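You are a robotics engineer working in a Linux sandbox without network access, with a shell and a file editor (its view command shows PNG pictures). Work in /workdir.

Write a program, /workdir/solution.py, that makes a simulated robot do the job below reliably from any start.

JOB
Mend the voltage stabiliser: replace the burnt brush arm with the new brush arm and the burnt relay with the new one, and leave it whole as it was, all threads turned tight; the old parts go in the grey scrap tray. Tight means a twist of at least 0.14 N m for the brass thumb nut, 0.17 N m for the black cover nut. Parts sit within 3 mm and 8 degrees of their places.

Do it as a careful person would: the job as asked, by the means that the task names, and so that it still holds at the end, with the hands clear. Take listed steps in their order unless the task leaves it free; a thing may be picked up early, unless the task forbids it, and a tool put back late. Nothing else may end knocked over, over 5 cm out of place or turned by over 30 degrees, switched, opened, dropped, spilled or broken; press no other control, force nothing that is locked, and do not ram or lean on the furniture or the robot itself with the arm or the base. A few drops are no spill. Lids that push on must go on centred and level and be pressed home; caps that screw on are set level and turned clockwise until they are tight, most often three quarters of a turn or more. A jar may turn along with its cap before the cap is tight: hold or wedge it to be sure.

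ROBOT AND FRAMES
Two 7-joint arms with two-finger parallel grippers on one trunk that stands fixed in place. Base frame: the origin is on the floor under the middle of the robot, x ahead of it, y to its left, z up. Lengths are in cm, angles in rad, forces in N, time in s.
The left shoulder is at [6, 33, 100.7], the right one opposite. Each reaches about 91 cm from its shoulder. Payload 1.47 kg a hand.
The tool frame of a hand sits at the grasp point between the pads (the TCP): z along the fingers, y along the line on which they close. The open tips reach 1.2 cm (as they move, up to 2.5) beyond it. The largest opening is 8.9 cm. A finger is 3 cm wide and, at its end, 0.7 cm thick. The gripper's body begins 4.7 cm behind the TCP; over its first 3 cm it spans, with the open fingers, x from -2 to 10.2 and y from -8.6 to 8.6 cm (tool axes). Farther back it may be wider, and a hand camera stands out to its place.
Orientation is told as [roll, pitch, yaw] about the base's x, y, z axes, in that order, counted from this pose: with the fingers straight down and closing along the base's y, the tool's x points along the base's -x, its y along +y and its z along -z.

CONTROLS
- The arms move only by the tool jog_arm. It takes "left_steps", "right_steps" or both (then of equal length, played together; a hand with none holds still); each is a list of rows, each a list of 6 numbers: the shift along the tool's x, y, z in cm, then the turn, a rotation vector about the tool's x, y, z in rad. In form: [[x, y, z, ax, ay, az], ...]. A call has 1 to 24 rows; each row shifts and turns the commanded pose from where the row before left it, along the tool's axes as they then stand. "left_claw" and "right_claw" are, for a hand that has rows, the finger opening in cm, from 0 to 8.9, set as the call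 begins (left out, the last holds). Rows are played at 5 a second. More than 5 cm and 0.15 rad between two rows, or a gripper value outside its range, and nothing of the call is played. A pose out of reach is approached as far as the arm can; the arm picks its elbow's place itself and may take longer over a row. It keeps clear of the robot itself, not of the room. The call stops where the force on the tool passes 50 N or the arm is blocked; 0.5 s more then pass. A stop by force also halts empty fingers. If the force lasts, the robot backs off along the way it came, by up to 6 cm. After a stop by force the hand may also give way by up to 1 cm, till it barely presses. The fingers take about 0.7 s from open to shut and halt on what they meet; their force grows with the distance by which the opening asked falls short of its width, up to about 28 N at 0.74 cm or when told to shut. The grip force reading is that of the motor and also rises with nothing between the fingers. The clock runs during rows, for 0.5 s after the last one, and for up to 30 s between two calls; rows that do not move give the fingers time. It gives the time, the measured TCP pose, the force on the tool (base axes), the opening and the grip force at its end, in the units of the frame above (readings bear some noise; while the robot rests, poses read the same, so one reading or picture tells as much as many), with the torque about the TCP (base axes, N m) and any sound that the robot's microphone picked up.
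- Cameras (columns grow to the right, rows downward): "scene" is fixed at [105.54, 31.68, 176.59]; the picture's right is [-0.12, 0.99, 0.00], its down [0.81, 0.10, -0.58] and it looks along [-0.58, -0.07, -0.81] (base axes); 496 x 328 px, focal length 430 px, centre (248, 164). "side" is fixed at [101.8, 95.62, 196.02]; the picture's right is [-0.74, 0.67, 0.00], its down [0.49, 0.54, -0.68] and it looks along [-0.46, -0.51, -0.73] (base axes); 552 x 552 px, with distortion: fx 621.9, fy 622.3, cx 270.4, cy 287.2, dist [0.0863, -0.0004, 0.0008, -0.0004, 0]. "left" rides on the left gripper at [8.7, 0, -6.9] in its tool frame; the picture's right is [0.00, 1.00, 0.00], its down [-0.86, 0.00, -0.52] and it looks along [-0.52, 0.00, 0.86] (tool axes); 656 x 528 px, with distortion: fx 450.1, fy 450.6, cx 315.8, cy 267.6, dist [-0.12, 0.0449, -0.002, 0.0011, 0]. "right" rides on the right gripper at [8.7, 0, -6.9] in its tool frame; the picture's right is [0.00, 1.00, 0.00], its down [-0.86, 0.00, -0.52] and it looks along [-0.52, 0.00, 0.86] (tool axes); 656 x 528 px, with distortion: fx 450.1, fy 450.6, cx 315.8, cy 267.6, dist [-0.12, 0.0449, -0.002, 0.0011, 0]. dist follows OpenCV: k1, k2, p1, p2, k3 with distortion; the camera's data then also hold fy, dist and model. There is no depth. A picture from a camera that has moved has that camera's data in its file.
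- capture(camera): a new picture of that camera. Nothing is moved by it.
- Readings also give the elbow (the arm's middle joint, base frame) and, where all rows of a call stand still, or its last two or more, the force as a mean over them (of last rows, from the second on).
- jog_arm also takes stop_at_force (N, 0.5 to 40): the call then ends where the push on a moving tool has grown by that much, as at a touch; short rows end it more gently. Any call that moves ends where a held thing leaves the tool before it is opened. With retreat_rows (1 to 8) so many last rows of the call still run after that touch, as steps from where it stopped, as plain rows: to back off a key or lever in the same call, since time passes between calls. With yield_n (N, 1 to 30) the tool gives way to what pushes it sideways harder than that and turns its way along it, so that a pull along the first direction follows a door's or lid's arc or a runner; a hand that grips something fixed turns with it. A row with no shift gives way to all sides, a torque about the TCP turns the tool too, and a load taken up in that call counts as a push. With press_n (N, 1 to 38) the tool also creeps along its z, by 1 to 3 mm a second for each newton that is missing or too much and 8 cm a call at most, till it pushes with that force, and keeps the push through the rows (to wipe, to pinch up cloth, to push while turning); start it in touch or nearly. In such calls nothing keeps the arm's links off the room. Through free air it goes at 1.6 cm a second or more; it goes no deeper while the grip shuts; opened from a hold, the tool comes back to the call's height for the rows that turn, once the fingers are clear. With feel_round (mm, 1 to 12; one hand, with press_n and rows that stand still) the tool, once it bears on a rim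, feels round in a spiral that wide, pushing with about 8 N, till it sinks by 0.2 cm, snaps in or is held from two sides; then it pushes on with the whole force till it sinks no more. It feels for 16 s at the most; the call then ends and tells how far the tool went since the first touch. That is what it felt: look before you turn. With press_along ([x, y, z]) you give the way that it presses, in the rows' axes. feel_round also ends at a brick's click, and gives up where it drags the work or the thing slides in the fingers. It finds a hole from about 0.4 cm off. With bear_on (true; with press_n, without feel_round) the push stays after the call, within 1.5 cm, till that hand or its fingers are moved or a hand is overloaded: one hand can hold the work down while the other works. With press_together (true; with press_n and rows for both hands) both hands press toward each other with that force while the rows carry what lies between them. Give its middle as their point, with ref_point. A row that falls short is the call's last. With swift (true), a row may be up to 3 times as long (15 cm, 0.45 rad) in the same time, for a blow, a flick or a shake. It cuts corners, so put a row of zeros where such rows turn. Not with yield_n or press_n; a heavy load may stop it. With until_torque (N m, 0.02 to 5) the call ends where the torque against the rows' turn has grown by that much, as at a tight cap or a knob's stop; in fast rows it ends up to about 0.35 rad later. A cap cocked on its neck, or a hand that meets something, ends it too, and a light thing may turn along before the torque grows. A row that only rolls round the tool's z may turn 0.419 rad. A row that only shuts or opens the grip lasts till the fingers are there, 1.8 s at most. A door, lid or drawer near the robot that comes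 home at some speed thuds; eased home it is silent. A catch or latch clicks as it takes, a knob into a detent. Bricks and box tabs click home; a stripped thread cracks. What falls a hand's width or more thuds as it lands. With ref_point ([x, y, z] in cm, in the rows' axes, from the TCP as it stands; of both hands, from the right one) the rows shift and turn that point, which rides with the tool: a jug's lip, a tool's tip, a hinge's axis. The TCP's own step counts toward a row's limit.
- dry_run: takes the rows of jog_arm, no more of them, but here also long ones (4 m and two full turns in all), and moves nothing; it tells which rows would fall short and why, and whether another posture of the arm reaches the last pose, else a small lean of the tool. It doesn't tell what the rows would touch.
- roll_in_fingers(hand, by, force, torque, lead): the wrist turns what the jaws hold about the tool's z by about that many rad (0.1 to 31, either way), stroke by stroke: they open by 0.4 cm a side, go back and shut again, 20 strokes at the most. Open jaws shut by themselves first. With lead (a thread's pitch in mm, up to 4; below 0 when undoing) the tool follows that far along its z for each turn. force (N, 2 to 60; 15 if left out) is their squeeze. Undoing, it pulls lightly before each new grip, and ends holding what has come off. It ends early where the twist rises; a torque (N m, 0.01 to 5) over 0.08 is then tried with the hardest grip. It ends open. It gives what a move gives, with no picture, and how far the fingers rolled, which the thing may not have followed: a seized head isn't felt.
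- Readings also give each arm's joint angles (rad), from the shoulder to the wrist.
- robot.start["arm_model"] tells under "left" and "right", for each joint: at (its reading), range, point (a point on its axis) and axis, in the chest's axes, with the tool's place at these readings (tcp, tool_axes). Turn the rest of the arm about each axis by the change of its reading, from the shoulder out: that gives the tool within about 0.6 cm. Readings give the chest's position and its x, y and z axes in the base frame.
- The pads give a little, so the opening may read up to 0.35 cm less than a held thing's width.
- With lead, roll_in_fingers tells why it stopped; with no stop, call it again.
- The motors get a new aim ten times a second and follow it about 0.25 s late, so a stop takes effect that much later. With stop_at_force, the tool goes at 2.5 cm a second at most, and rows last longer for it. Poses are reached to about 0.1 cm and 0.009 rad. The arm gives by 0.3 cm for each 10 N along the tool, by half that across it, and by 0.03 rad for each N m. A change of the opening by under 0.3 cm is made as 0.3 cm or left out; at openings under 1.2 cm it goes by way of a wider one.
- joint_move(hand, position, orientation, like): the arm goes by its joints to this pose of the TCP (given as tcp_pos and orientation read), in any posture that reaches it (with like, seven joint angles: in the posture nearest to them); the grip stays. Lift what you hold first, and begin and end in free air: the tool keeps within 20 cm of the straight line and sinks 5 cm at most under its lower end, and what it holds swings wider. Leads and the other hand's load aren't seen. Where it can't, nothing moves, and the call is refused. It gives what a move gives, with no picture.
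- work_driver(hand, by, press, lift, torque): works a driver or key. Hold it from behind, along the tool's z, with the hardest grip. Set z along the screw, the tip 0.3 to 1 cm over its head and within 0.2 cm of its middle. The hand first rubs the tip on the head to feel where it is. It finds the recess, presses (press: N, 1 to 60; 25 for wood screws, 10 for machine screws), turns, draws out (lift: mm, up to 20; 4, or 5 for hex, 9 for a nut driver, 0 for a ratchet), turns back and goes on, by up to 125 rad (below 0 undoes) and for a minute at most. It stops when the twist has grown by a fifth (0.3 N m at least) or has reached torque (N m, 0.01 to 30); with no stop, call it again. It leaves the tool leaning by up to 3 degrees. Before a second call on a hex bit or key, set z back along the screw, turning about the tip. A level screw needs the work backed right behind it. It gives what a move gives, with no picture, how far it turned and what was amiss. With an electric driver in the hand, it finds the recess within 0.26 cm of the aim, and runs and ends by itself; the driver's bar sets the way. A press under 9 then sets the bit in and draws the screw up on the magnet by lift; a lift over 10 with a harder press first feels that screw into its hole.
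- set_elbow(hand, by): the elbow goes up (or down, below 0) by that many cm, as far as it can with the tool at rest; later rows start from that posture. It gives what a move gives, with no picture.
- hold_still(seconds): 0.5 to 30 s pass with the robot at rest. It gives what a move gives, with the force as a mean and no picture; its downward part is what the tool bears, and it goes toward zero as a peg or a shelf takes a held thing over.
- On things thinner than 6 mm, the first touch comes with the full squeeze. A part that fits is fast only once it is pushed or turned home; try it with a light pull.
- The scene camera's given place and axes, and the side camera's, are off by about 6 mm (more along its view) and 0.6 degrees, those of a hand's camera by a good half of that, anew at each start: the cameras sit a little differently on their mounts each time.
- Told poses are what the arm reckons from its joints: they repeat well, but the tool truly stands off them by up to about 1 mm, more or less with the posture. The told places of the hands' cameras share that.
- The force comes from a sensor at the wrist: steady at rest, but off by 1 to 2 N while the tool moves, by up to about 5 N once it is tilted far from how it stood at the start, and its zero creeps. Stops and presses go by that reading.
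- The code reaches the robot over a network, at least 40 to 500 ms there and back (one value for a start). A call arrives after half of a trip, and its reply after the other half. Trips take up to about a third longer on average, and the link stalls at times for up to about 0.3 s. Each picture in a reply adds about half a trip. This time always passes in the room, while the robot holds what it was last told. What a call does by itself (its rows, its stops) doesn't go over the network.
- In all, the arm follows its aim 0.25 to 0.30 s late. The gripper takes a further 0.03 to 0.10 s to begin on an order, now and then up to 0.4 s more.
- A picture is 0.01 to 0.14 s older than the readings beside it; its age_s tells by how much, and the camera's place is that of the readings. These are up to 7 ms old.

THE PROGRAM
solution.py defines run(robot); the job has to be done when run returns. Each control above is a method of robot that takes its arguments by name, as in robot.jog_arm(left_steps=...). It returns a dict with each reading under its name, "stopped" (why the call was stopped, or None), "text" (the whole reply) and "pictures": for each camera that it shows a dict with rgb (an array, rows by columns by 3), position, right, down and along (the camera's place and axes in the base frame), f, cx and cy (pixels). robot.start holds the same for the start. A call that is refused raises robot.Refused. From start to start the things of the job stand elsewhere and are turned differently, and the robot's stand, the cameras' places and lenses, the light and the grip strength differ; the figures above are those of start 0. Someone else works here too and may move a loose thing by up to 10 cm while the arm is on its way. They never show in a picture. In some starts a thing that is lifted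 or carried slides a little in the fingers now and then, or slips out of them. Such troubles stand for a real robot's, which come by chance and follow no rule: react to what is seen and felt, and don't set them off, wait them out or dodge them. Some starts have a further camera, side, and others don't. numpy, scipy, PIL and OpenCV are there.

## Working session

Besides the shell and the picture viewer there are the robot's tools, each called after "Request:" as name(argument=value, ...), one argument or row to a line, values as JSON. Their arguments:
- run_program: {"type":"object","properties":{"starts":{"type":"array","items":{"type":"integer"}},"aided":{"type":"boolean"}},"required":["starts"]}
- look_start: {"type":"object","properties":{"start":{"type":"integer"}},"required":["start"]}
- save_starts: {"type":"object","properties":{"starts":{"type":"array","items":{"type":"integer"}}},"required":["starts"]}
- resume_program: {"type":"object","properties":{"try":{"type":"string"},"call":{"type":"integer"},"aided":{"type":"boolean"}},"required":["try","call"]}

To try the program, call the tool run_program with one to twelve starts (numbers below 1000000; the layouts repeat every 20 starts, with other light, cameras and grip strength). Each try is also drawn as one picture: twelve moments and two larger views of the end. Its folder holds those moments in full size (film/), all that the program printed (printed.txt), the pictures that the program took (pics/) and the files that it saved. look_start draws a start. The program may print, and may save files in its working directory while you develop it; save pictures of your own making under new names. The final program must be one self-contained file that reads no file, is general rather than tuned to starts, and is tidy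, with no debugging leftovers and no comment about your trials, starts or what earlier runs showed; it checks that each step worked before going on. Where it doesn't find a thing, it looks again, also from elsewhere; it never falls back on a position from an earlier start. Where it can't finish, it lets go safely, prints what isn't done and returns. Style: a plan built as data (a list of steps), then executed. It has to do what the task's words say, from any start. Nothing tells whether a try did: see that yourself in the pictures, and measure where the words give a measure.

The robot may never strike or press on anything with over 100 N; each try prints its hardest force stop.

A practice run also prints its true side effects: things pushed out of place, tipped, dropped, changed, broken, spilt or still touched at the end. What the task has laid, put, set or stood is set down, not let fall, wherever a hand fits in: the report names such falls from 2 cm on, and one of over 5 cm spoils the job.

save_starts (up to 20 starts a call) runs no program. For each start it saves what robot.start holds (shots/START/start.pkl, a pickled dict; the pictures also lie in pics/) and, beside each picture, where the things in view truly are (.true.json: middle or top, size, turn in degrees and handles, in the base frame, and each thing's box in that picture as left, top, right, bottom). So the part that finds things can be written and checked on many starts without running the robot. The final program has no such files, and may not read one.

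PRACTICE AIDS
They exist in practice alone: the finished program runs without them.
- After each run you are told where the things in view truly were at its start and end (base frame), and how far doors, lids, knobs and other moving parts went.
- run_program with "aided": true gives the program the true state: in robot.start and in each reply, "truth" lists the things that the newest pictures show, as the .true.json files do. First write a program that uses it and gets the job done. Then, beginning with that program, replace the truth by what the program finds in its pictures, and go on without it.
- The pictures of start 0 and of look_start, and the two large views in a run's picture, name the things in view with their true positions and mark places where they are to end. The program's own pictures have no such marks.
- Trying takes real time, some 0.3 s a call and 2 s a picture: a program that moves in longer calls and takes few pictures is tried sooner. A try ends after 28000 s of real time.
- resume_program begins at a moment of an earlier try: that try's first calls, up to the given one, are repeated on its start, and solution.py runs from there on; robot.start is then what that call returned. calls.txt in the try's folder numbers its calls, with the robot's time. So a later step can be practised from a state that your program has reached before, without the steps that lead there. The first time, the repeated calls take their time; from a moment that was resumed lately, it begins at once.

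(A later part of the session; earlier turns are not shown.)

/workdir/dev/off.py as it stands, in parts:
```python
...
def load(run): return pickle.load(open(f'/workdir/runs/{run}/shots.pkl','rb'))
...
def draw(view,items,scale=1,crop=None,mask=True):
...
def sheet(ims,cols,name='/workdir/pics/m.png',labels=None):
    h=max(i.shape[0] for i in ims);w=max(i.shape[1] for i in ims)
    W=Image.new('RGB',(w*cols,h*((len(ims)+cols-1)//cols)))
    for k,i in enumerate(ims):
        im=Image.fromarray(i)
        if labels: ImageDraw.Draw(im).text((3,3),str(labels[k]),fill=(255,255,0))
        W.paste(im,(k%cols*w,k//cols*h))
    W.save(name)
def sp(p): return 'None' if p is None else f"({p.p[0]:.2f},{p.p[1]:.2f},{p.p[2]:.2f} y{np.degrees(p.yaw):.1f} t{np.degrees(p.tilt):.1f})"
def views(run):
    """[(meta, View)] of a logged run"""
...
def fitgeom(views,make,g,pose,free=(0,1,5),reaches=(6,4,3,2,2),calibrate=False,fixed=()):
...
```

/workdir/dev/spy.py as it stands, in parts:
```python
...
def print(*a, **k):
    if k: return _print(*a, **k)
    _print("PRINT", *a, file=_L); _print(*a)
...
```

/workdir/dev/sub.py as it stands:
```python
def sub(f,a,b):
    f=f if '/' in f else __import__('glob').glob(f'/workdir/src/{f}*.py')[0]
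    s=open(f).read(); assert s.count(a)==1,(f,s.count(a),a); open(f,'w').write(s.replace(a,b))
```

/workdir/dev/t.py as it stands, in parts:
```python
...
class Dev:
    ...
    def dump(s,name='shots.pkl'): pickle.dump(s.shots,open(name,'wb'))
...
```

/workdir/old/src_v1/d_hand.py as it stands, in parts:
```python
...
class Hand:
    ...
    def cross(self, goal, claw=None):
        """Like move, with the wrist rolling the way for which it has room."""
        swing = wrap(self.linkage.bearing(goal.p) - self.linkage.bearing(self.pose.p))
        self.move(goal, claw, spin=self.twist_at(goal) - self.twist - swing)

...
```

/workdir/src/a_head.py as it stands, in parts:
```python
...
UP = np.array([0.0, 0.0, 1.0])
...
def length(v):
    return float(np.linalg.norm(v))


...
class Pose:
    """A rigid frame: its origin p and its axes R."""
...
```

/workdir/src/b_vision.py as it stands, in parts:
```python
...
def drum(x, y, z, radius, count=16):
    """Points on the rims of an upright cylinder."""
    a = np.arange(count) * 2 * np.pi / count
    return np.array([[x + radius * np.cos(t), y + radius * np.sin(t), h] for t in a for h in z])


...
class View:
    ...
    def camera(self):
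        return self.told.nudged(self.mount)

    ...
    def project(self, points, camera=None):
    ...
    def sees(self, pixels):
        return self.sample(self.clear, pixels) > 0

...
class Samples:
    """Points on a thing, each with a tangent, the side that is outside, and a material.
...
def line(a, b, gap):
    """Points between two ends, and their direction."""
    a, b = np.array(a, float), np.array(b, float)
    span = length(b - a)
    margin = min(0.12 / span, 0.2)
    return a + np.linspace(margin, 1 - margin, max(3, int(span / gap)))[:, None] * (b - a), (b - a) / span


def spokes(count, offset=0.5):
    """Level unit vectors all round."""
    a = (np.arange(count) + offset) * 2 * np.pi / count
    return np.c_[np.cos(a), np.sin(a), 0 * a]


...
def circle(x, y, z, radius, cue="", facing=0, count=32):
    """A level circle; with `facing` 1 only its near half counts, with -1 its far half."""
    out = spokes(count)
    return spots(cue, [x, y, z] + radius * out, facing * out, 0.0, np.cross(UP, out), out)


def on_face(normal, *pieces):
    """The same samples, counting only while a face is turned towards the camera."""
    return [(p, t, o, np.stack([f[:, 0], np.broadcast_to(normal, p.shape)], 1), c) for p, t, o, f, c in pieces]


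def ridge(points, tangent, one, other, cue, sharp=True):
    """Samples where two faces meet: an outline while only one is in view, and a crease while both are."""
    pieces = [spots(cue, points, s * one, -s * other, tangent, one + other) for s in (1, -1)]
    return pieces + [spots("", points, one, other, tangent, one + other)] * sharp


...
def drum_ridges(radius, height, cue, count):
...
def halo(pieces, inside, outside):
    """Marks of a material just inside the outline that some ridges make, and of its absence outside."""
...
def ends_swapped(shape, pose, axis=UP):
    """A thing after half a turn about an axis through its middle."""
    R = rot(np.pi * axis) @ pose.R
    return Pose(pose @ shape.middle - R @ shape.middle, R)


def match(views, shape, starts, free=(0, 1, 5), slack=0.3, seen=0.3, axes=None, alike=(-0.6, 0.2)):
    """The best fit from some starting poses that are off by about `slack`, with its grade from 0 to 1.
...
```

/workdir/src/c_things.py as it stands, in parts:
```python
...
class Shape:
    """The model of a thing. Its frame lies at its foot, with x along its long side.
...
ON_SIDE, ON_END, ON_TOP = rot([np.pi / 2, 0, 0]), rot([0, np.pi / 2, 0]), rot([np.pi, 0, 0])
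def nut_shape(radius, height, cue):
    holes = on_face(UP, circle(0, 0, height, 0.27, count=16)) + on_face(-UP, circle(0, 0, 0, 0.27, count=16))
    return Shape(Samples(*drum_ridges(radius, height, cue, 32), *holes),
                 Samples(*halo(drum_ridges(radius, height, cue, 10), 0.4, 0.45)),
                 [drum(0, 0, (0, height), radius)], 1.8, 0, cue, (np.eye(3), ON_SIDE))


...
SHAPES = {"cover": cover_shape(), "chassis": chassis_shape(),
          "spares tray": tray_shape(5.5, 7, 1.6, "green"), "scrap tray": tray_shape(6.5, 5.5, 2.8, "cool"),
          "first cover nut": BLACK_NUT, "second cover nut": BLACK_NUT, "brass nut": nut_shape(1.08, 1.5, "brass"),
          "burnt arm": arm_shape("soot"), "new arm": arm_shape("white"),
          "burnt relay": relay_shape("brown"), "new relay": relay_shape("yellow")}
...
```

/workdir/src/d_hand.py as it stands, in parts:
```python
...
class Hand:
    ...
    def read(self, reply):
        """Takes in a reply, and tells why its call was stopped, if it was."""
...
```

```bash
cd /workdir && cat dev/off.py && cat dev/ckl.py && grep -n "TRUE black" runs/034_start176/log.txt | head -30 && ls runs/034_start173/pics | head -5
```

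```text
import pickle,time,glob,sys,json
for f in sorted(glob.glob('/workdir/src/?_*.py')): exec(compile(open(f).read(),f,'exec'))
from PIL import Image,ImageDraw
np.set_printoptions(precision=3,suppress=True,linewidth=160)
def load(run): return pickle.load(open(f'/workdir/runs/{run}/shots.pkl','rb'))
import types
def gain_of(d,cam):
    j=json.load(open(f'{d}/pics/000_{cam}.json')); rgb=np.array(Image.open(f'{d}/pics/000_{cam}.png').convert('RGB'))
    v=View({**j,'rgb':rgb}); cam_in_tool=Pose([8.7,0,-6.9],np.array([[0,1,0],[-.857,0,-.516],[-.516,0,.857]]).T); tool=v.told@cam_in_tool.inverse()
    return finger_gain(v.hide_fingers(tool,8.89))
def mkview(s,mount=None,run='007_start0'):
    h=s['cam']; st=s['state']
    if h not in('left','right'): return room_view(s['pic'])
    v=View(s['pic'],mount,gain_of('/workdir/runs/'+run,h))
    return v.hide_fingers(Pose(st[h+'_tcp_pos'],Rotation.from_euler('xyz',st[h+'_orientation']).as_matrix()@DOWN),st[h+'_width'])
def tru(shots,name):
    for s in shots:
        for t in s['truth'] or []:
            if t['name']==name: return t
def draw(view,items,scale=1,crop=None,mask=True):
    im=np.clip(view.rgb,0,255).astype(np.uint8).copy()
    if mask: im[view.clear==0]=im[view.clear==0]//2+np.array([0,0,60],np.uint8)
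    x0,y0=0,0
    if crop is not None:
        if np.isscalar(crop):
            o,p=items[0]; c=view.project(p@o.points.mean(0)); x0,y0=int(np.clip(c[0]-crop/2,0,max(0,im.shape[1]-crop))),int(np.clip(c[1]-crop/2,0,max(0,im.shape[0]-crop))); crop=(x0,y0,x0+crop,y0+crop)
        x0,y0=crop[:2]; im=im[crop[1]:crop[3],crop[0]:crop[2]]
    im=cv2.resize(im,None,fx=scale,fy=scale,interpolation=cv2.INTER_CUBIC if scale>=1 else cv2.INTER_AREA)
    for o,p in items:
        if p is None: continue
        px=view.project(p@o.points)[o.shown(view,p)]
        for x,y in (px-[x0,y0]+0.5)*scale-0.5: cv2.circle(im,(int(round(x)),int(round(y))),1 if scale>1.5 else 0,(0,255,255),-1)
    return im
def sheet(ims,cols,name='/workdir/pics/m.png',labels=None):
    h=max(i.shape[0] for i in ims);w=max(i.shape[1] for i in ims)
    W=Image.new('RGB',(w*cols,h*((len(ims)+cols-1)//cols)))
    for k,i in enumerate(ims):
        im=Image.fromarray(i)
        if labels: ImageDraw.Draw(im).text((3,3),str(labels[k]),fill=(255,255,0))
        W.paste(im,(k%cols*w,k//cols*h))
    W.save(name)
def sp(p): return 'None' if p is None else f"({p.p[0]:.2f},{p.p[1]:.2f},{p.p[2]:.2f} y{np.degrees(p.yaw):.1f} t{np.degrees(p.tilt):.1f})"
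def views(run):
    """[(meta, View)] of a logged run"""
    d=glob.glob(f'/workdir/runs/{run}')[0]; M=pickle.load(open(d+'/views.pkl','rb')); out=[]
    J=[(f,json.load(open(f))) for f in sorted(glob.glob(d+'/pics/*.json'),key=lambda f:int(f.split('/')[-1].split('_')[0])) if 'true' not in f and '/000_' not in f]
    k=0; G={}
    for m in M:
        while not (J[k][0].endswith(m['cam']+'.json') and np.allclose(J[k][1]['position'],m['pic']['position'],atol=0.006)): k+=1
        rgb=np.array(Image.open(J[k][0][:-4]+'png').convert('RGB')); k+=1
        if m['lens']:
            v=View({**m['pic'],'rgb':rgb},m['mount'],(m['gain'] if 'gain' in m else gain_of(d,m['cam']))); v.hide_fingers(v.told@LENS.inverse(),m['opening'])
        else: v=room_view({**m['pic'],'rgb':rgb})
        m['at']={k_:Pose(*p) for k_,p in m['at'].items()}; m['grasp']=m['grasp'] and Pose(*m['grasp'])
        v.m=m; out.append(v)
    return out
def parts(view,marks,pose):
    px=view.project(pose@marks.points); c=view.sees(px)&marks.shown(view,pose); v=view.materials(marks.cue,px)
    return {k:(round(float(v[(marks.cue==k)&c].mean()),2) if ((marks.cue==k)&c).any() else None,int(((marks.cue==k)&c).sum())) for k in sorted(set(marks.cue))}
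def chroma(c):
    t=c.sum()+40; return f"[{t-40:3.0f} w{(c[0]-c[1])/t:+.3f} y{(c[1]-c[2])/t:+.3f}]"

def fitgeom(views,make,g,pose,free=(0,1,5),reaches=(6,4,3,2,2),calibrate=False,fixed=()):
    from scipy.optimize import least_squares
    keys=[k for k in g if k not in fixed]; free=list(free); g=dict(g)
    for reach in reaches:
        o=make(**g); tr=[trace(v,o,pose,reach) for v in views]; n=len(o.points)
        def un(x):
            gg={**g,**{k:g[k]+d for k,d in zip(keys,x)}}
            st=np.zeros(6); st[free]=x[len(keys):len(keys)+len(free)]
            return gg,pose.nudged(st)
        def res(x):
            gg,p=un(x); pts=make(**gg).points
            if len(pts)!=n: pts=o.points
            return np.concatenate([w*np.sum(nn*(v.project(p@pts[i],v.told.nudged(v.mount+(x[-6:] if calibrate else 0)))-f),1) for v,(i,f,nn,w) in zip(views,tr)]+[x*0.5])
        r=least_squares(res,np.zeros(len(keys)+len(free)+6*calibrate),loss='cauchy',f_scale=max(.4,reach/6),diff_step=None)
        g,pose=un(r.x)
        if calibrate: views[0].mount+=r.x[-6:]
    return {k:round(float(v),3) for k,v in g.items()},pose,np.median(np.abs(r.fun))
NAMES={'voltage stabiliser':'chassis','new brush arm':'new arm','red steel cover':'cover','new relay':'new relay','brass thumb nut':'brass nut','black cover nut':'first cover nut','burnt brush arm':'burnt arm','burnt relay':'burnt relay','green spares tray':'spares tray','grey scrap tray':'scrap tray'}
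def truths(v):
    out=[]
    for t in v.m['truth'] or []:
        if t['name'] in NAMES and 'centre' in t and t['tilt']<3:
            n=NAMES[t['name']]; c=true_centre(n); R=rot_z(np.radians(t['yaw']))
            out.append((n,Pose(np.array(t['centre'])-R@c,R)))
    return out
def hidden(v):
    if v.m['held']: v.hide(v.tool@v.m['grasp']@SHAPES[v.m['held']].points)
    return v
def ortho(v,frame,z,xr,yr,s=28):
    xs,ys=np.arange(xr[0],xr[1],1/s),np.arange(yr[1],yr[0],-1/s)
    P=np.dstack([*np.meshgrid(xs,ys),np.full((len(ys),len(xs)),z)])
    px=v.project(frame@P).astype(np.float32)
    im=np.clip(cv2.remap(v.rgb,px,None,cv2.INTER_CUBIC)*1.15,0,255).astype(np.uint8)
    for x in range(int(np.ceil(xr[0])),int(xr[1])+1):
        for y in range(int(np.ceil(yr[0])),int(yr[1])+1):
            cv2.circle(im,(int((x-xr[0])*s),int((yr[1]-y)*s)),2 if x%5==0 and y%5==0 else 1,(255,0,255) if x==0 or y==0 else (0,255,255),-1)
    return im
def true_centre(n):
    P=SHAPES[n].points; return (P.min(0)+P.max(0))/2
from off import *
import types as _t
_mod=_t.ModuleType("solmod"); sys.modules["solmod"]=_mod
for _c in (Pose, Linkage, Hand, Bench, Job, Samples, Grip, Shape, Relief): setattr(_mod,_c.__name__,_c)
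def ck(run,i):
    job=pickle.load(open(glob.glob(f'/workdir/runs/{run}*/ck{i:02d}_*.pkl')[0],'rb'))[2]
    job.__dict__.setdefault('failed_holds',0); return job
def gs(job,part,g):
    t=part@g.pose; return f"[tilt{np.degrees(np.pi-t.tilt):.0f} tw{job.left.twist_at(t):.1f} c{g.cost:.1f} w{g.width} o{g.opening-g.width:.1f} tip{(g.pose@[0,0,tip_reach(g.width)]).round(2)}]"
9:       TRUE black cover nut 57.4 12.0 85.8 -113.0 0
10:       TRUE black cover nut 55.6 28.0 85.8 -113.0 0
163:       TRUE black cover nut 55.6 28.0 86.9 69.0 1
176:       TRUE black cover nut 51.8 20.0 85.8 5.0 0
179:       TRUE black cover nut 57.4 12.0 85.8 -113.0 0
216:       TRUE black cover nut 45.1 6.1 76.8 -18.0 0
273:       TRUE black cover nut 57.3 12.0 86.9 12.0 0
288:       TRUE black cover nut 47.6 26.4 76.8 162.0 180
881:       TRUE black cover nut 44.2 29.0 76.8 23.0 180
882:       TRUE black cover nut 55.6 28.0 85.8 -20.0 0
888:       TRUE black cover nut 57.4 12.1 89.9 -24.0 180
893:       TRUE black cover nut 57.6 12.1 88.4 -24.0 180
911:       TRUE black cover nut 57.4 12.0 85.8 -25.0 180
912:       TRUE black cover nut 55.6 28.0 85.8 -20.0 0
978:       TRUE black cover nut 57.3 12.0 85.8 108.0 180
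993:       TRUE black cover nut 57.3 12.1 86.4 36.0 180
1001:       TRUE black cover nut 57.4 12.1 89.6 -102.0 180
1002:       TRUE black cover nut 55.6 28.0 85.8 -20.0 0
1007:       TRUE black cover nut 57.5 12.0 88.4 -102.0 180
1024:       TRUE black cover nut 57.4 12.0 85.8 -101.0 180
1088:       TRUE black cover nut 57.4 11.9 85.8 32.0 180
1089:       TRUE black cover nut 55.6 28.0 85.8 -20.0 0
1105:       TRUE black cover nut 57.4 12.1 86.4 -42.0 180
1113:       TRUE black cover nut 57.5 12.0 89.6 180.0 180
1118:       TRUE black cover nut 57.6 11.9 88.4 180.0 180
1119:       TRUE black cover nut 55.6 28.0 85.8 -20.0 0
1132:       TRUE black cover nut 57.4 12.0 85.8 180.0 180
1197:       TRUE black cover nut 57.4 12.0 85.8 -58.0 180
1198:       TRUE black cover nut 55.6 28.0 85.8 -19.0 0
1212:       TRUE black cover nut 57.4 12.1 86.5 -130.0 180
000_left.json
000_left.png
000_right.json
000_right.png
000_scene.json
```

```bash
cd /workdir && cat src/d_hand.py src/d_room.py
```

```text
# ---------------------------------------------------------------- a hand

STILL = [0.0] * 6
ARM_SPAN = 71.0  # from the shoulder to the wrist, with the elbow still bent
STROKE = 2.6  # how far the wrist rolls to either side
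GIVE = np.array([0.025, 0.025, 0.04])  # how far the arm gives for each newton
LENS = Pose([8.7, 0, -6.9], rot([0, -0.5433, 0]) @ rot_z(np.pi / 2))  # a hand's camera in the tool's frame


class Hand:
    """One arm with its gripper and its camera."""

    def __init__(self, robot, side):
        self.robot, self.side = robot, side
        self.linkage = Linkage(robot.start["arm_model"][side], np.array(robot.start["chest position"]))
        self.mount = np.zeros(6)
        self.offset = np.zeros(3)  # from the tool's reading to where the camera's place puts the tool
        self.load = 0.0  # the width of what it holds
        self.aim = None  # the commanded pose, while it bears on something
        self.rest = np.zeros(3)  # what the force reads in free air
        self.read(robot.start)
        self.gain = finger_gain(View(robot.start["pictures"][side]).hide_fingers(self.pose, self.opening))

    def read(self, reply):
        """Takes in a reply, and tells why its call was stopped, if it was."""
        own = {key[len(self.side) + 1:]: value for key, value in reply.items() if key.startswith(self.side + "_")}
        axes = Rotation.from_euler("xyz", own["orientation"]).as_matrix() @ DOWN
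        self.pose = Pose(own["tcp_pos"] + self.offset, axes)
        self.force = np.array(own.get("mean force", own["contact_force"]))
        self.opening = own["width"]
        self.twist = self.linkage.sign * own["joint angles"][6]
        self.swivel = abs(own["joint angles"][2])  # how far the elbow has swung out of its usual posture
        stopped = reply.get("stopped")
        if self.load and (self.opening < self.load - 0.5 or "left the tool" in (stopped or "")):
            raise Trouble("the part slipped from the fingers")
        return stopped

    def view(self):
        """A new picture, with the hand's own fingers left out."""
        view = View(self.robot.capture(camera=self.side)["pictures"][self.side], self.mount, self.gain)
        tool = view.told @ LENS.inverse()
        self.offset = self.offset + tool.p - self.pose.p
        self.pose = tool
        return view.hide_fingers(tool, self.opening)

    def overreach(self, pose):
        """By how much a pose lies beyond the arm's comfortable reach."""
        return length(pose @ [0, 0, -WRIST] - self.linkage.shoulder) - ARM_SPAN

    def within_reach(self, pose):
        """The pose, drawn towards the shoulder as far as it has to be."""
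        inward = -0.25 * rot_z(self.linkage.bearing(pose.p))[:, 0]
        for _ in range(200):
            if self.overreach(pose) > 0:
                pose = pose.shifted(inward)
        return pose

    def twist_at(self, pose):
        """How far the wrist is rolled, clockwise, at a pose whose fingers point about down."""
        return wrap(self.linkage.bearing(pose.p) - np.arctan2(-pose.R[0, 1], pose.R[1, 1]) + np.pi)

    def down_at(self, p, twist=0.0):
        """The pose with the fingers straight down and the wrist rolled by `twist`."""
        return pointing_down(*p, self.linkage.bearing(p) + np.pi - twist)

    def over(self, p, distance, twist=0.0):
        """The pose that points at a place from a distance, leaning outwards as far as it must to reach."""
        for tilt in np.radians(np.arange(0, 61, 5)):
            R = leaning(self.linkage.bearing(p), tilt, np.pi + twist)
            pose = Pose(p - distance * R[:, 2], R)
            if self.overreach(pose) <= 0:
                break
        return self.within_reach(pose)

    def jog(self, rows, claw=None, **options):
        """Plays rows, and tells why they were stopped, if they were."""
        if claw is not None:
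            options[self.side + "_claw"] = float(claw)
        rows = np.asarray(rows, float).tolist()
        for first in range(0, len(rows), 24):
            reply = self.robot.jog_arm(**{self.side + "_steps": rows[first:first + 24]}, **options)
            stopped = self.read(reply)
            if stopped or "out of reach" in reply["text"]:
                return stopped
        return None

    def way_to(self, goal, pace):
        """Poses along a straight line, with the wrist rolling the way for which it has room."""
        start = self.pose
        change = start.R.T @ goal.R
        roll = np.arctan2(change[1, 0] - change[0, 1], change[0, 0] + change[1, 1])
        if length(rotvec(change)) > 0.5:
            joints = self.linkage.solve(goal)
            twist = self.twist_at(goal) if joints is None else self.linkage.sign * joints[6]
            spin = twist - self.twist - wrap(self.linkage.bearing(goal.p) - self.linkage.bearing(start.p))
            roll = spin + wrap(roll - spin)
        swing = rotvec(change @ rot_z(-roll))
        count = int(max(length(goal.p - start.p) / pace, np.hypot(roll, length(swing)) / 0.14)) + 1
        return [Pose(start.p + s * (goal.p - start.p), start.R @ rot(s * swing) @ rot_z(s * roll))
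                for s in np.linspace(0, 1, count + 1)]

    def follow(self, way, claw=None, **options):
        steps = [a.inverse() @ b for a, b in zip(way, way[1:])]
        return self.jog([np.r_[step.p, rotvec(step.R)] for step in steps] + [STILL] * (not options), claw, **options)

    def arrive(self, way, claw=None):
        """Follows a way through free air, and makes up for a small miss of its end."""
        stopped = self.follow(way, claw)
        if not stopped and 0.4 < length(way[-1].p - self.pose.p) < 3:
            stopped = self.follow(self.way_to(way[-1], 1.0))
        if stopped or length(way[-1].p - self.pose.p) > 1.5 or length(rotvec(way[-1].R.T @ self.pose.R)) > 0.3:
            raise Trouble(f"the {self.side} hand did not get through")

    def move(self, goal, claw=None, pace=3.0):
        self.arrive(self.way_to(goal, pace), claw)

    def swing(self, goal):
        """Goes to a pose by the joints, ending with the elbow up."""
        joints = self.linkage.solve(goal)
        if joints is None:
            raise Trouble(f"the {self.side} hand cannot reach its place")
        orientation = Rotation.from_matrix(goal.R @ DOWN).as_euler("xyz")
        if self.read(self.robot.joint_move(hand=self.side, position=(goal.p - self.offset).tolist(),
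                                           orientation=orientation.tolist(), like=joints.tolist())):
            raise Trouble(f"the {self.side} hand did not get through")

    def feel(self, goal, force=3.0, pace=0.12):
        """Goes straight towards a pose until it meets something, and tells whether it did."""
        return self.follow(self.way_to(goal, pace), stop_at_force=force) is not None

    def settle(self, goal):
        """Works off what is left of the way to a pose."""
        for gain in (1.0, 0.7, 0.6):
            step = self.pose.inverse() @ goal
            turn = rotvec(step.R)
            if length(step.p) > 0.07 or length(turn) > 0.007:
                self.jog([gain * np.r_[step.p, turn]])

    def claw(self, opening):
        self.jog([STILL], opening)

    def rise(self, by):
        """A row that goes straight up."""
        return np.r_[by * self.pose.R[2], 0, 0, 0]

    def roll(self, angle, lead=0.0, then=(), **options):
        """Rolls clockwise about the fingers' axis, advancing by `lead` for each turn."""
        count = int(abs(angle) / 0.415) + 1
        row = [0, 0, lead * angle / count / (2 * np.pi), 0, 0, angle / count]
        return self.jog([row] * count + list(then), **options)

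    def press(self, force, seconds=1.0, **options):
        """Pushes straight down with a force."""
        self.jog([STILL] * int(5 * seconds), press_n=force, press_along=(-self.pose.R[2]).tolist(), **options)

    def bear(self, force, floor=-np.inf):
        """Pushes down from a touch, step by step up to a force or down to a height, and keeps pushing.

        The arm gives sideways under a load, so each step also steers against drift and sideways force.
        """
        self.aim = start = self.pose
        for _ in range(30):
            if self.push[2] > force or self.pose.p[2] < floor:
                break
            drift = self.pose.inverse() @ start.at_height(self.pose.p[2])
            row = 0.7 * np.r_[drift.p, rotvec(drift.R)]
            row[:3] += (GIVE * self.push * [1, 1, 0] - 0.2 * UP) @ self.pose.R
            self.aim = self.aim.nudged(row)
            if self.jog([row, STILL, STILL, STILL]):
                self.aim = None
                break

    def relax(self):
        """Takes back the push of `bear`."""
        aim, self.aim = self.aim, None
        if aim:
            self.follow([aim, self.pose])

    def tare(self):
        """Notes what the force reads at rest and in free air."""
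        self.jog([STILL] * 3)
        self.rest = self.force

    @property
    def push(self):
        """The force with which something pushes on the tool."""
        return self.force - self.rest

    def ease_off(self):
        """Gives way until the tool bears hardly more than it did in free air."""
        for _ in range(3):
            excess = np.r_[self.push[:2], max(self.push[2] - 1, 0)]
            if length(excess / [2.5, 2.5, 1]) > 1:
                self.jog([np.r_[GIVE * excess @ self.pose.R, 0, 0, 0], STILL, STILL, STILL])


# ---------------------------------------------------------------- room for the hand


class Relief:
    """The height of the bench and of what stands on it, as a map."""

    CORNER, CELL, CELLS = np.array([10.0, -70.0]), 0.1, np.array([900, 1900])

    def __init__(self, bench, solids):
        self.bench, self.solids, self.maps = bench, sorted(solids, key=lambda solid: solid[:, 2].max()), {}

    def cells(self, points):
        return np.clip((points[:, :2] - self.CORNER) / self.CELL + 0.5, 0, self.CELLS - 1).astype(np.int32)

    def under(self, points, margin):
        """The greatest height within a margin of each point."""
        if margin not in self.maps:
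            heights = self.maps[margin] = np.full(self.CELLS, self.bench, np.float32)
            for solid in self.solids:
                outline, top = cv2.convexHull(self.cells(solid)[:, ::-1].copy()), float(solid[:, 2].max())
                cv2.fillConvexPoly(heights, outline, top)
                cv2.polylines(heights, [outline], True, top, max(1, round(2 * margin / self.CELL)))
        return self.maps[margin][tuple(self.cells(points).T)]

    def gap(self, points, margin):
        """How far some points could sink before they met anything."""
        return float((points[:, 2] - self.under(points, margin)).min())

    def room(self, tool, grip, care=1.0):
        """How far the hand could sink at a pose, with its fingers anywhere between shut on a part and open.

        Its margins shrink as `care` goes from 1 to 0.
        """
        fingers, body = hand_points(grip.width, grip.opening)
        return min(self.gap(tool @ fingers, 0.2 * care), self.gap(tool @ body, 0.9 * care) - 0.3 * care)


@lru_cache(maxsize=None)
def hand_points(width, opening):
    """Points, in the tool's frame, on the fingers and on the rest of the hand."""
    tip, inner, outer = tip_reach(width), width / 2, opening / 2
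    fingers, body = [], [block((-2.3, 2.3), (-5.1, 5.1), (-8, -4.6), 1.3), drum(0, 0, np.arange(-20, -8, 1.3), 5, 24),
                         block((7, 10.7), (-2.5, 2.5), (-9.5, -6.2), 1.3), block((-5.5, 7), (-1.8, 1.8), (-8,), 1.3)]
    for side in (-1, 1):
        fingers += [block((-1.5, 1.5), side * np.array([inner + 0.1, outer + out]), tip - np.array(back), 0.45)
                    for out, back in ((0.7, (0, 1.1)), (1.2, (1.1, 3.8)), (2.0, (3.8, 5)))]
        body += [block((-1.3, 1.3), side * np.array([inner + 1, outer + 3.5]), (tip - 5,), 1.3),
                 block((-1, 1), side * np.array([3, 5.3 + 0.43 * opening]), (-8, -3.3 - 0.2 * width), 1.3)]
    return np.concatenate(fingers), np.concatenate(body)


# A way to hold a part: the tool's pose in the part's frame, the part's width there, and the opening around it.
Grip = namedtuple("Grip", "pose width opening cost")


def grip_from_above(shape, height, yaw=0.0):
    """The upright grip with the finger tips at a height on a part; its camera looks towards `yaw`."""
    width = float(np.abs(rot_z(yaw)[:2, 1]) @ (shape.high - shape.low)[:2])
    return Grip(pointing_down(*shape.aim[:2], height + tip_reach(width), yaw), width, width + 1.1, 0.0)


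def pinches(shape, up):
    """The level lines along which the fingers can close on a part: direction, width and the points they may meet."""
    extent = shape.high - shape.low
    inside = np.stack(np.meshgrid(*[np.linspace(-0.45, 0.45, 8)] * 3), -1).reshape(-1, 3) * extent
    lines = [(axis, axis @ extent, inside * (1 - axis)) for axis in np.eye(3)]
    if shape.period == 0:
        lines = [(spoke, extent[0], inside * UP) for spoke in spokes(16, 0)[:8]] + lines[2:]
    return [(axis, round(float(width), 2), np.unique(face, axis=0) + shape.middle)
            for axis, width, face in lines if abs(axis @ up) < 0.4 and width < 6]


def grips(shape, part):
    """The ways to hold a part that lies at a pose, best first."""
    up, found = part.R[2], []
    ground = (shape.solids[0] @ up).min()
    aside, depth = (a.ravel() for a in np.meshgrid([0, -0.5, 0.5, -1, 1, -1.4, 1.4],
                                                   [0.6, 0.5, 0.4, 0.28, 0.1, -0.15, -0.45]))
    for axis, width, face in pinches(shape, up):
        centre = shape.aim + axis * (axis @ (shape.middle - shape.aim))
        for y, tilt in ((y, tilt) for y in (axis, -axis) for tilt in np.radians(np.arange(-40, 65, 8))):
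            z = rot(tilt * y) @ unit(y * (y @ up) - up)
            R = np.c_[np.cross(y, z), y, z]
            local = (face - centre) @ R
            covered = ((np.abs(local[:, 0] + aside[:, None]) < 1.5) & (local[:, 2] < depth[:, None])).mean(1)
            tips = centre + depth[:, None] * z - aside[:, None] * R[:, 0]
            lowest = tips @ up - 1.5 * abs(R[:, 0] @ up) - (width / 2 + 1.2) * abs(y @ up)
            cost = 2 * abs(tilt) + 3 * (1 - covered / max(covered.max(), 0.1)) + 0.5 * np.abs(aside) + 0.08 * width**2
            for k in np.flatnonzero((covered >= 0.24) & (lowest > ground + 0.18)):
                pose = Pose(tips[k] - tip_reach(width) * z, R)
                found += [Grip(pose, width, width + 1.1, cost[k]), Grip(pose, width, width + 0.6, cost[k] + 0.7)]
    return found


def at_rest(shape, pose, slant=0.09):
    """A fitted pose in the form that the grips expect: a nut's axis pointing up, a near-level face level."""
    if shape.period == 0:
        if pose.R[2, 2] < 0:
            pose = ends_swapped(shape, pose, pose.R[:, 0])
        if pose.tilt > 0.01:
            x = unit(np.cross(UP, pose.R[:, 2]))
            pose = Pose(pose.p, np.c_[x, np.cross(pose.R[:, 2], x), pose.R[:, 2]])
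    top = pose.R @ np.where(np.abs(pose.R[2]) == np.abs(pose.R[2]).max(), np.sign(pose.R[2]), 0)
    if top[2] < np.cos(slant):
        return pose
    R = rot(np.cross(top, UP) / np.sinc(np.arccos(min(top[2], 1)) / np.pi)) @ pose.R
    return Pose(pose @ shape.middle - R @ shape.middle, R)


def leeway(shape, up, side):
    """How far a part may lean to a side and still settle with one of its directions up."""
    points = shape.points - shape.middle
    depth = -(points @ up).min()
    return np.arctan2(np.abs(points[points @ up < 0.65 - depth] @ side).max(), depth)
```

```bash
cd /workdir/dev && cat > n1.py <<'E'
from off import *
ims=[];lab=[]
for run,name,tn in (('034_start173','brass nut','brass thumb nut'),('034_start176','first cover nut','black cover nut')):
    V=views(run); got={0:[],180:[]}
    for k,v in enumerate(V):
        if v.tool is None: continue
        for t in v.m['truth'] or []:
            if t['name']==tn and 'centre' in t:
                c=np.array(t['centre']); d=length(c-v.camera.p); px=v.project(c[None])[0]
                if 50<px[0]<600 and 50<px[1]<470 and v.sees(px[None])[0] and c[2]<80: got[0 if t['tilt']<90 else 180].append((d,k,px,t['tilt']))
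    for key in (0,180):
        for d,k,px,tl in sorted(got[key],key=lambda g:g[0])[:4]:
            x,y=px.astype(int); im=np.clip(V[k].rgb[y-60:y+60,x-60:x+60]*(1.8 if 'black' in tn else 1),0,255).astype(np.uint8)
            ims.append(cv2.resize(im,(300,300),interpolation=cv2.INTER_CUBIC)); lab.append(f'{name} {tl:.0f} d{d:.0f} v{k}')
sheet(ims,4,labels=lab)
E
python n1.py
```

```text
(no output)
```

View /workdir/pics/m.png

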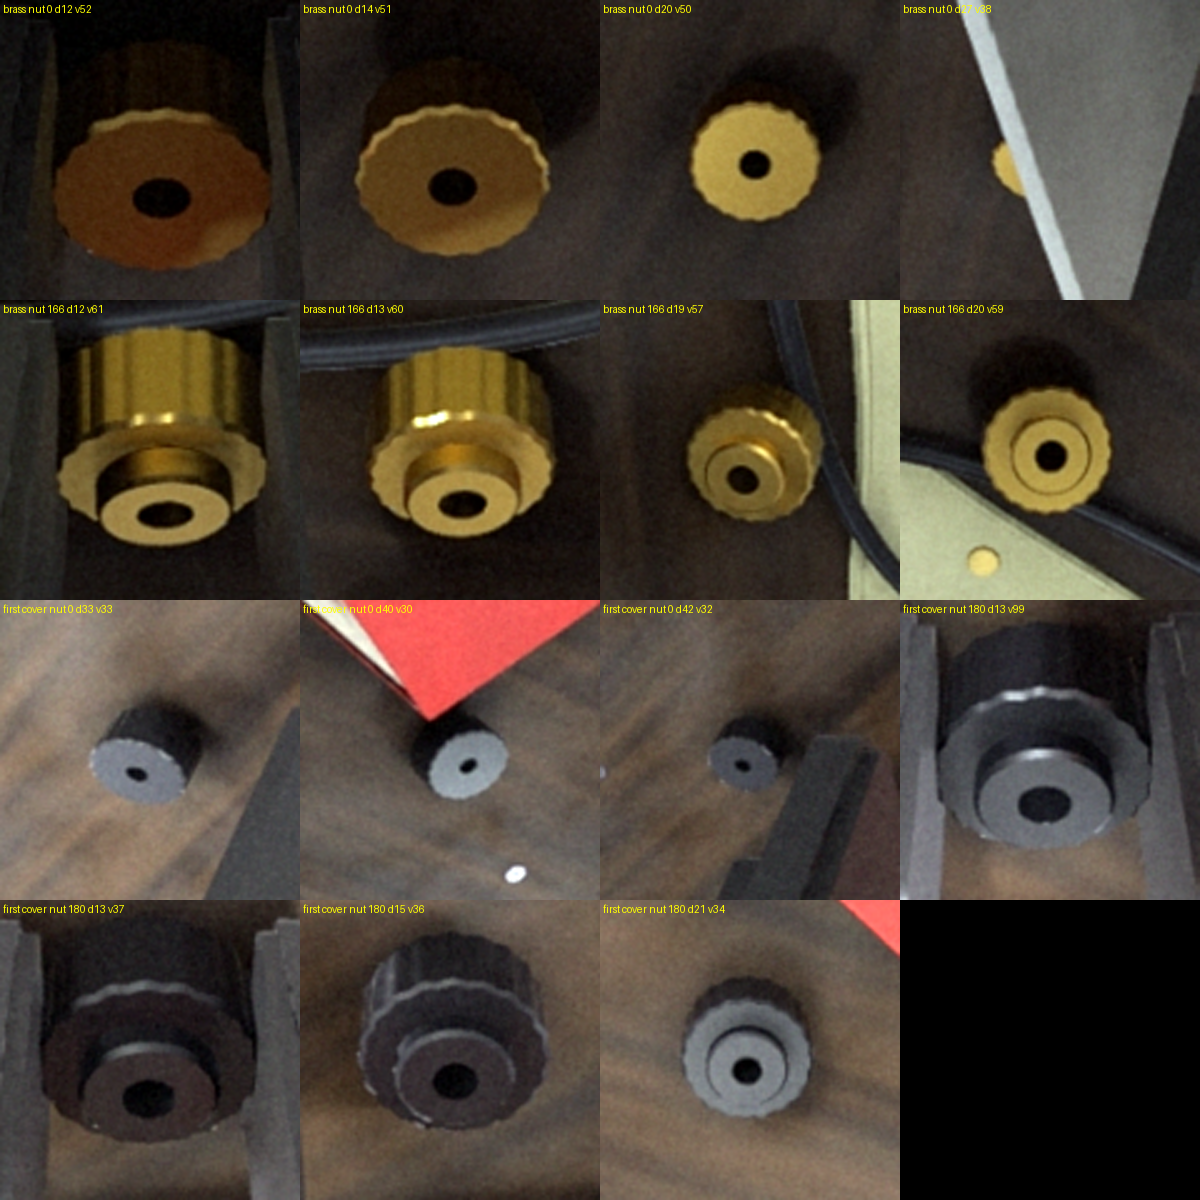

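```bash
cd /workdir/dev && cat > n2.py <<'E'
from off import *
def make(R,H,r,h):
    return Samples(circle(0,0,h,R,count=32), circle(0,0,H,R,'',1,count=32), circle(0,0,0,r,count=24), circle(0,0,h,r,'',1,count=24), circle(0,0,0,0.27,count=16))
for run,ks,name,g in (('034_start173',[57,58,59,60,61],'brass nut',dict(R=1.08,H=1.5,r=0.6,h=0.45)),('034_start176',[34,35,36,37],'first cover nut',dict(R=1.17,H=1.6,r=0.68,h=0.45))):
    V=views(run); vs=[V[k] for k in ks]
    t=[t for v in vs for t in v.m['truth'] or [] if 'nut' in t['name'] and t['tilt']>90][0]; print(t)
    pose,gr=match(vs,SHAPES[name],[Pose(np.array(t['centre'])-[0,0,.75],np.eye(3))],range(6),0.4)
    pose=ends_swapped(SHAPES[name],pose,pose.R[:,0]); pose=Pose(np.array(t['centre'])-pose.R@[0,0,g['H']/2],pose.R)
    g2,p,res=fitgeom(vs,make,g,pose,(0,1,2,3,4),(12,9,6,4,3,2,2),fixed=('H',))
    print(g2,sp(p),res)
    if name=='brass nut': ims=[]
    ims+=[draw(v,[(make(**g2),p)],2,150) for v in vs[-4:]]
sheet(ims,4)
E
python n2.py
```

```text
{'name': 'brass thumb nut', 'centre': [60.3, 33.3, 77.0], 'size': [2.2, 2.1, 1.5], 'yaw': -146.0, 'tilt': 166, 'foot_top_z': [75.9, 78.0]}
{'R': 1.057, 'H': 1.5, 'r': 0.612, 'h': 0.399} (60.11,33.13,77.69 y-0.4 t166.3) 0.3598396371246159
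{'name': 'black cover nut', 'centre': [47.6, 26.4, 76.8], 'size': [2.4, 2.3, 1.6], 'yaw': 162.0, 'tilt': 180, 'foot_top_z': [76.0, 77.6]}
{'R': 1.154, 'H': 1.6, 'r': 0.732, 'h': 0.403} (47.55,26.47,77.53 y-0.0 t179.2) 0.3936138725452126
```

View /workdir/pics/m.png

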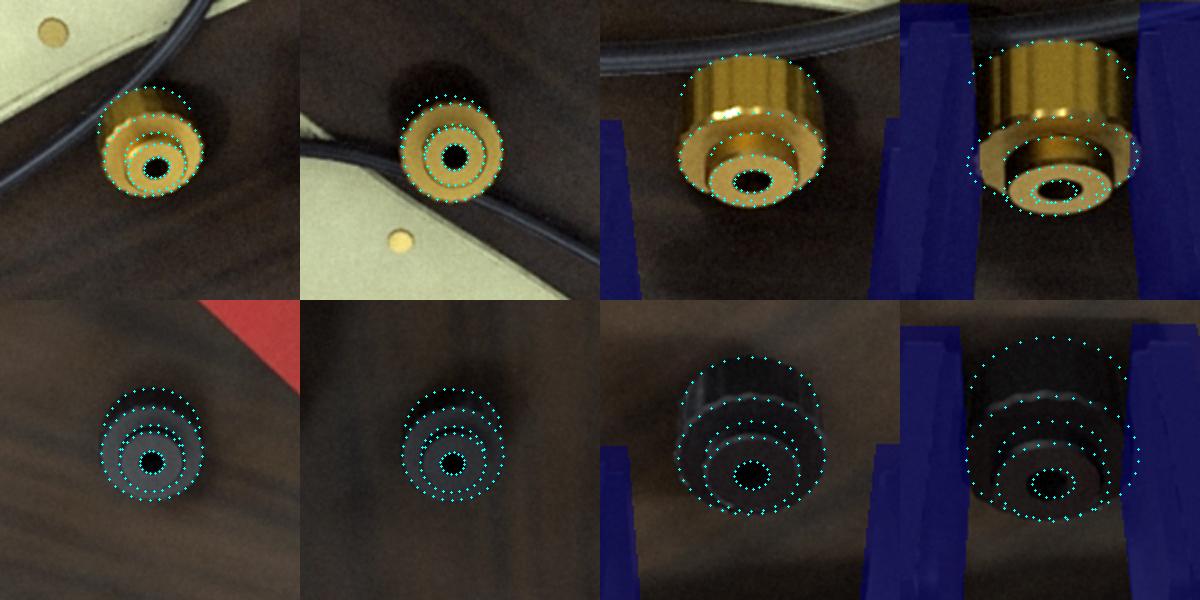

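```bash
cd /workdir/dev && cp -r ../src ../old/src_before_collar && cat sub.py && python - <<'E'
import sys; sys.path.insert(0,'.')
from sub import sub
sub('b_vision','''def drum_ridges(radius, height, cue, count):
    out = spokes(count)
    pieces = ridge(radius * out, np.cross(UP, out), -UP, out, cue)
    pieces += ridge(radius * out + height * UP, np.cross(UP, out), UP, out, cue)
    for z in line(0 * UP, height * UP, 6.0 / count)[0]:
''','''def drum_ridges(radius, foot, top, cue, count):
    out = spokes(count)
    pieces = ridge(radius * out + foot * UP, np.cross(UP, out), -UP, out, cue)
    pieces += ridge(radius * out + top * UP, np.cross(UP, out), UP, out, cue)
    for z in line(foot * UP, top * UP, 5.0 / count)[0]:
''')
sub('c_things','''def nut_shape(radius, height, cue):
    holes = on_face(UP, circle(0, 0, height, 0.27, count=16)) + on_face(-UP, circle(0, 0, 0, 0.27, count=16))
    return Shape(Samples(*drum_ridges(radius, height, cue, 32), *holes),
                 Samples(*halo(drum_ridges(radius, height, cue, 10), 0.4, 0.45)),
                 [drum(0, 0, (0, height), radius)], 1.8, 0, cue, (np.eye(3), ON_SIDE))
''','''def nut_shape(radius, neck, height, cue):
    """A knurled drum on a narrower collar."""
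    top = on_face(UP, circle(0, 0, height, 0.27, count=16))
    underside = on_face(-UP, circle(0, 0, 0, 0.27, count=16), circle(0, 0, 0, neck, count=20))
    return Shape(Samples(*drum_ridges(radius, COLLAR, height, cue, 32), *top, *underside),
                 Samples(*halo(drum_ridges(radius, COLLAR, height, cue, 10), 0.35, 0.5)),
                 [np.r_[drum(0, 0, (COLLAR, height), radius), drum(0, 0, (0,), neck)]],
                 1.8, 0, cue, (np.eye(3), ON_SIDE, ON_TOP))
''')
sub('c_things','PITCH = 0.1\n','PITCH, COLLAR = 0.1, 0.4  # of the nuts\n')
sub('c_things','nut_shape(1.17, 1.6, "cool")','nut_shape(1.17, 0.73, 1.6, "cool")')
sub('c_things','nut_shape(1.08, 1.5, "brass")','nut_shape(1.08, 0.61, 1.5, "brass")')
E
cat > n3.py <<'E'
# collect triples of close views of nuts made by locate
from off import *
out=[]
for d in sorted(glob.glob('/workdir/runs/0[2-9]*')):
    try: M=pickle.load(open(d+'/views.pkl','rb'))
    except Exception: continue
    log=open(d+'/log.txt').read()
    if 'nut n' not in log or 'slipped' not in log: continue
    try: V=views(d.split('/')[-1])
    except Exception as e: print(d,e); continue
    def aimed(v):
        if v.tool is None or v.m['held']: return None
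        tgt=v.tool@[0,0,12]
        for t in v.m['truth'] or []:
            if 'nut' in t['name'] and 'centre' in t and length(np.array(t['centre'])-tgt)<1.0: return t
    for k in range(len(V)-2):
        ts=[aimed(v) for v in V[k:k+3]]
        if all(ts) and length(V[k].camera.p-V[k+1].camera.p)>8 and length(V[k+2].camera.p-V[k+1].camera.p)>8:
            for v in V[k:k+3]: v.m=None
            out.append((d.split('/')[-1],k,ts[0],[dict(rgb=v.rgb,told=(v.told.p,v.told.R),focal=v.focal,centre=v.centre,dist=v.dist,mount=v.mount,clear=v.clear) for v in V[k:k+3]]))
            print(out[-1][:3])
            for v in V[k:k+3]: v.tool=None
pickle.dump(out,open('/workdir/pics/nuts.pkl','wb'))
E
python n3.py
```

```text
def sub(f,a,b):
    f=f if '/' in f else __import__('glob').glob(f'/workdir/src/{f}*.py')[0]
    s=open(f).read(); assert s.count(a)==1,(f,s.count(a),a); open(f,'w').write(s.replace(a,b))
('030_start102', 26, {'name': 'black cover nut', 'centre': [60.0, 22.8, 76.8], 'size': [2.4, 2.3, 1.6], 'yaw': 71.0, 'tilt': 0, 'foot_top_z': [76.0, 77.6]})
('030_start105', 50, {'name': 'brass thumb nut', 'centre': [50.9, 33.8, 76.7], 'size': [2.2, 2.1, 1.5], 'yaw': -143.0, 'tilt': 0, 'foot_top_z': [76.0, 77.5]})
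('031_start120', 32, {'name': 'brass thumb nut', 'centre': [59.4, 30.5, 83.8], 'size': [2.2, 2.1, 1.5], 'yaw': -109.0, 'tilt': 0, 'foot_top_z': [83.1, 84.6]})
('031_start120', 212, {'name': 'brass thumb nut', 'centre': [59.4, 30.5, 83.8], 'size': [2.2, 2.1, 1.5], 'yaw': 98.0, 'tilt': 0, 'foot_top_z': [83.1, 84.6]})
('031_start121', 33, {'name': 'brass thumb nut', 'centre': [67.4, 37.8, 81.7], 'size': [2.2, 2.1, 1.5], 'yaw': -45.0, 'tilt': 162, 'foot_top_z': [80.6, 82.8]})
('031_start121', 160, {'name': 'brass thumb nut', 'centre': [62.8, 34.7, 77.5], 'size': [2.2, 2.1, 1.5], 'yaw': 89.0, 'tilt': 0, 'foot_top_z': [76.8, 78.3]})
('031_start123', 32, {'name': 'brass thumb nut', 'centre': [54.6, 35.6, 81.7], 'size': [2.2, 2.1, 1.5], 'yaw': -72.0, 'tilt': 0, 'foot_top_z': [81.0, 82.5]})
('031_start123', 65, {'name': 'brass thumb nut', 'centre': [49.9, 33.1, 82.0], 'size': [2.2, 2.1, 1.5], 'yaw': -88.0, 'tilt': 44, 'foot_top_z': [80.5, 83.5]})
('031_start123', 74, {'name': 'brass thumb nut', 'centre': [49.9, 33.1, 82.0], 'size': [2.2, 2.1, 1.5], 'yaw': -88.0, 'tilt': 44, 'foot_top_z': [80.5, 83.5]})
('031_start123', 83, {'name': 'brass thumb nut', 'centre': [49.9, 33.1, 82.0], 'size': [2.2, 2.1, 1.5], 'yaw': -88.0, 'tilt': 44, 'foot_top_z': [80.5, 83.5]})
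('031_start123', 92, {'name': 'brass thumb nut', 'centre': [49.9, 33.1, 82.0], 'size': [2.2, 2.1, 1.5], 'yaw': -88.0, 'tilt': 44, 'foot_top_z': [80.5, 83.5]})
('031_start127', 32, {'name': 'brass thumb nut', 'centre': [61.1, 17.1, 81.7], 'size': [2.2, 2.1, 1.5], 'yaw': -17.0, 'tilt': 165, 'foot_top_z': [80.6, 82.7]})
('031_start127', 41, {'name': 'brass thumb nut', 'centre': [61.1, 17.1, 81.7], 'size': [2.2, 2.1, 1.5], 'yaw': -17.0, 'tilt': 165, 'foot_top_z': [80.6, 82.7]})
('031_start127', 49, {'name': 'brass thumb nut', 'centre': [61.1, 17.1, 81.7], 'size': [2.2, 2.1, 1.5], 'yaw': -17.0, 'tilt': 165, 'foot_top_z': [80.6, 82.7]})
('031_start127', 111, {'name': 'brass thumb nut', 'centre': [61.1, 17.1, 81.7], 'size': [2.2, 2.1, 1.5], 'yaw': -18.0, 'tilt': 162, 'foot_top_z': [80.6, 82.7]})
('031_start127', 119, {'name': 'brass thumb nut', 'centre': [60.6, 10.5, 77.5], 'size': [2.2, 2.1, 1.5], 'yaw': -40.0, 'tilt': 0, 'foot_top_z': [76.8, 78.3]})
('031_start131', 22, {'name': 'black cover nut', 'centre': [65.4, 24.0, 76.8], 'size': [2.4, 2.3, 1.6], 'yaw': -8.0, 'tilt': 180, 'foot_top_z': [76.0, 77.6]})
('031_start131', 40, {'name': 'brass thumb nut', 'centre': [38.5, 17.5, 81.7], 'size': [2.2, 2.1, 1.5], 'yaw': -68.0, 'tilt': 0, 'foot_top_z': [81.0, 82.5]})
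('031_start132', 32, {'name': 'brass thumb nut', 'centre': [42.2, 27.7, 77.8], 'size': [2.2, 2.1, 1.5], 'yaw': 73.0, 'tilt': 90, 'foot_top_z': [76.4, 79.3]})
('031_start134', 40, {'name': 'brass thumb nut', 'centre': [57.7, 35.0, 77.0], 'size': [2.2, 2.1, 1.5], 'yaw': 22.0, 'tilt': 90, 'foot_top_z': [76.0, 78.1]})
('031_start134', 214, {'name': 'brass thumb nut', 'centre': [52.2, 9.0, 77.0], 'size': [2.2, 2.1, 1.5], 'yaw': 21.0, 'tilt': 90, 'foot_top_z': [76.0, 78.1]})
('031_start136', 33, {'name': 'brass thumb nut', 'centre': [53.9, 25.9, 77.9], 'size': [2.2, 2.1, 1.5], 'yaw': 100.0, 'tilt': 61, 'foot_top_z': [76.2, 79.6]})
('034_start165', 22, {'name': 'black cover nut', 'centre': [53.0, 5.0, 76.8], 'size': [2.4, 2.3, 1.6], 'yaw': -98.0, 'tilt': 0, 'foot_top_z': [76.0, 77.6]})
('034_start165', 40, {'name': 'brass thumb nut', 'centre': [51.1, 34.0, 76.7], 'size': [2.2, 2.1, 1.5], 'yaw': -150.0, 'tilt': 0, 'foot_top_z': [76.0, 77.5]})
('034_start172', 19, {'name': 'black cover nut', 'centre': [42.6, 29.3, 86.3], 'size': [2.4, 2.3, 1.6], 'yaw': 67.0, 'tilt': 0, 'foot_top_z': [85.5, 87.1]})
('034_start172', 22, {'name': 'black cover nut', 'centre': [42.6, 29.3, 86.3], 'size': [2.4, 2.3, 1.6], 'yaw': 67.0, 'tilt': 0, 'foot_top_z': [85.5, 87.1]})
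('034_start173', 25, {'name': 'black cover nut', 'centre': [52.8, 11.7, 85.8], 'size': [2.4, 2.3, 1.6], 'yaw': -76.0, 'tilt': 0, 'foot_top_z': [85.0, 86.6]})
('034_start173', 57, {'name': 'brass thumb nut', 'centre': [60.3, 33.3, 77.0], 'size': [2.2, 2.1, 1.5], 'yaw': -146.0, 'tilt': 166, 'foot_top_z': [75.9, 78.0]})
('034_start176', 22, {'name': 'black cover nut', 'centre': [51.8, 20.0, 85.8], 'size': [2.4, 2.3, 1.6], 'yaw': 5.0, 'tilt': 0, 'foot_top_z': [85.0, 86.6]})
('034_start176', 33, {'name': 'black cover nut', 'centre': [47.6, 26.4, 76.8], 'size': [2.4, 2.3, 1.6], 'yaw': 162.0, 'tilt': 180, 'foot_top_z': [76.0, 77.6]})
```

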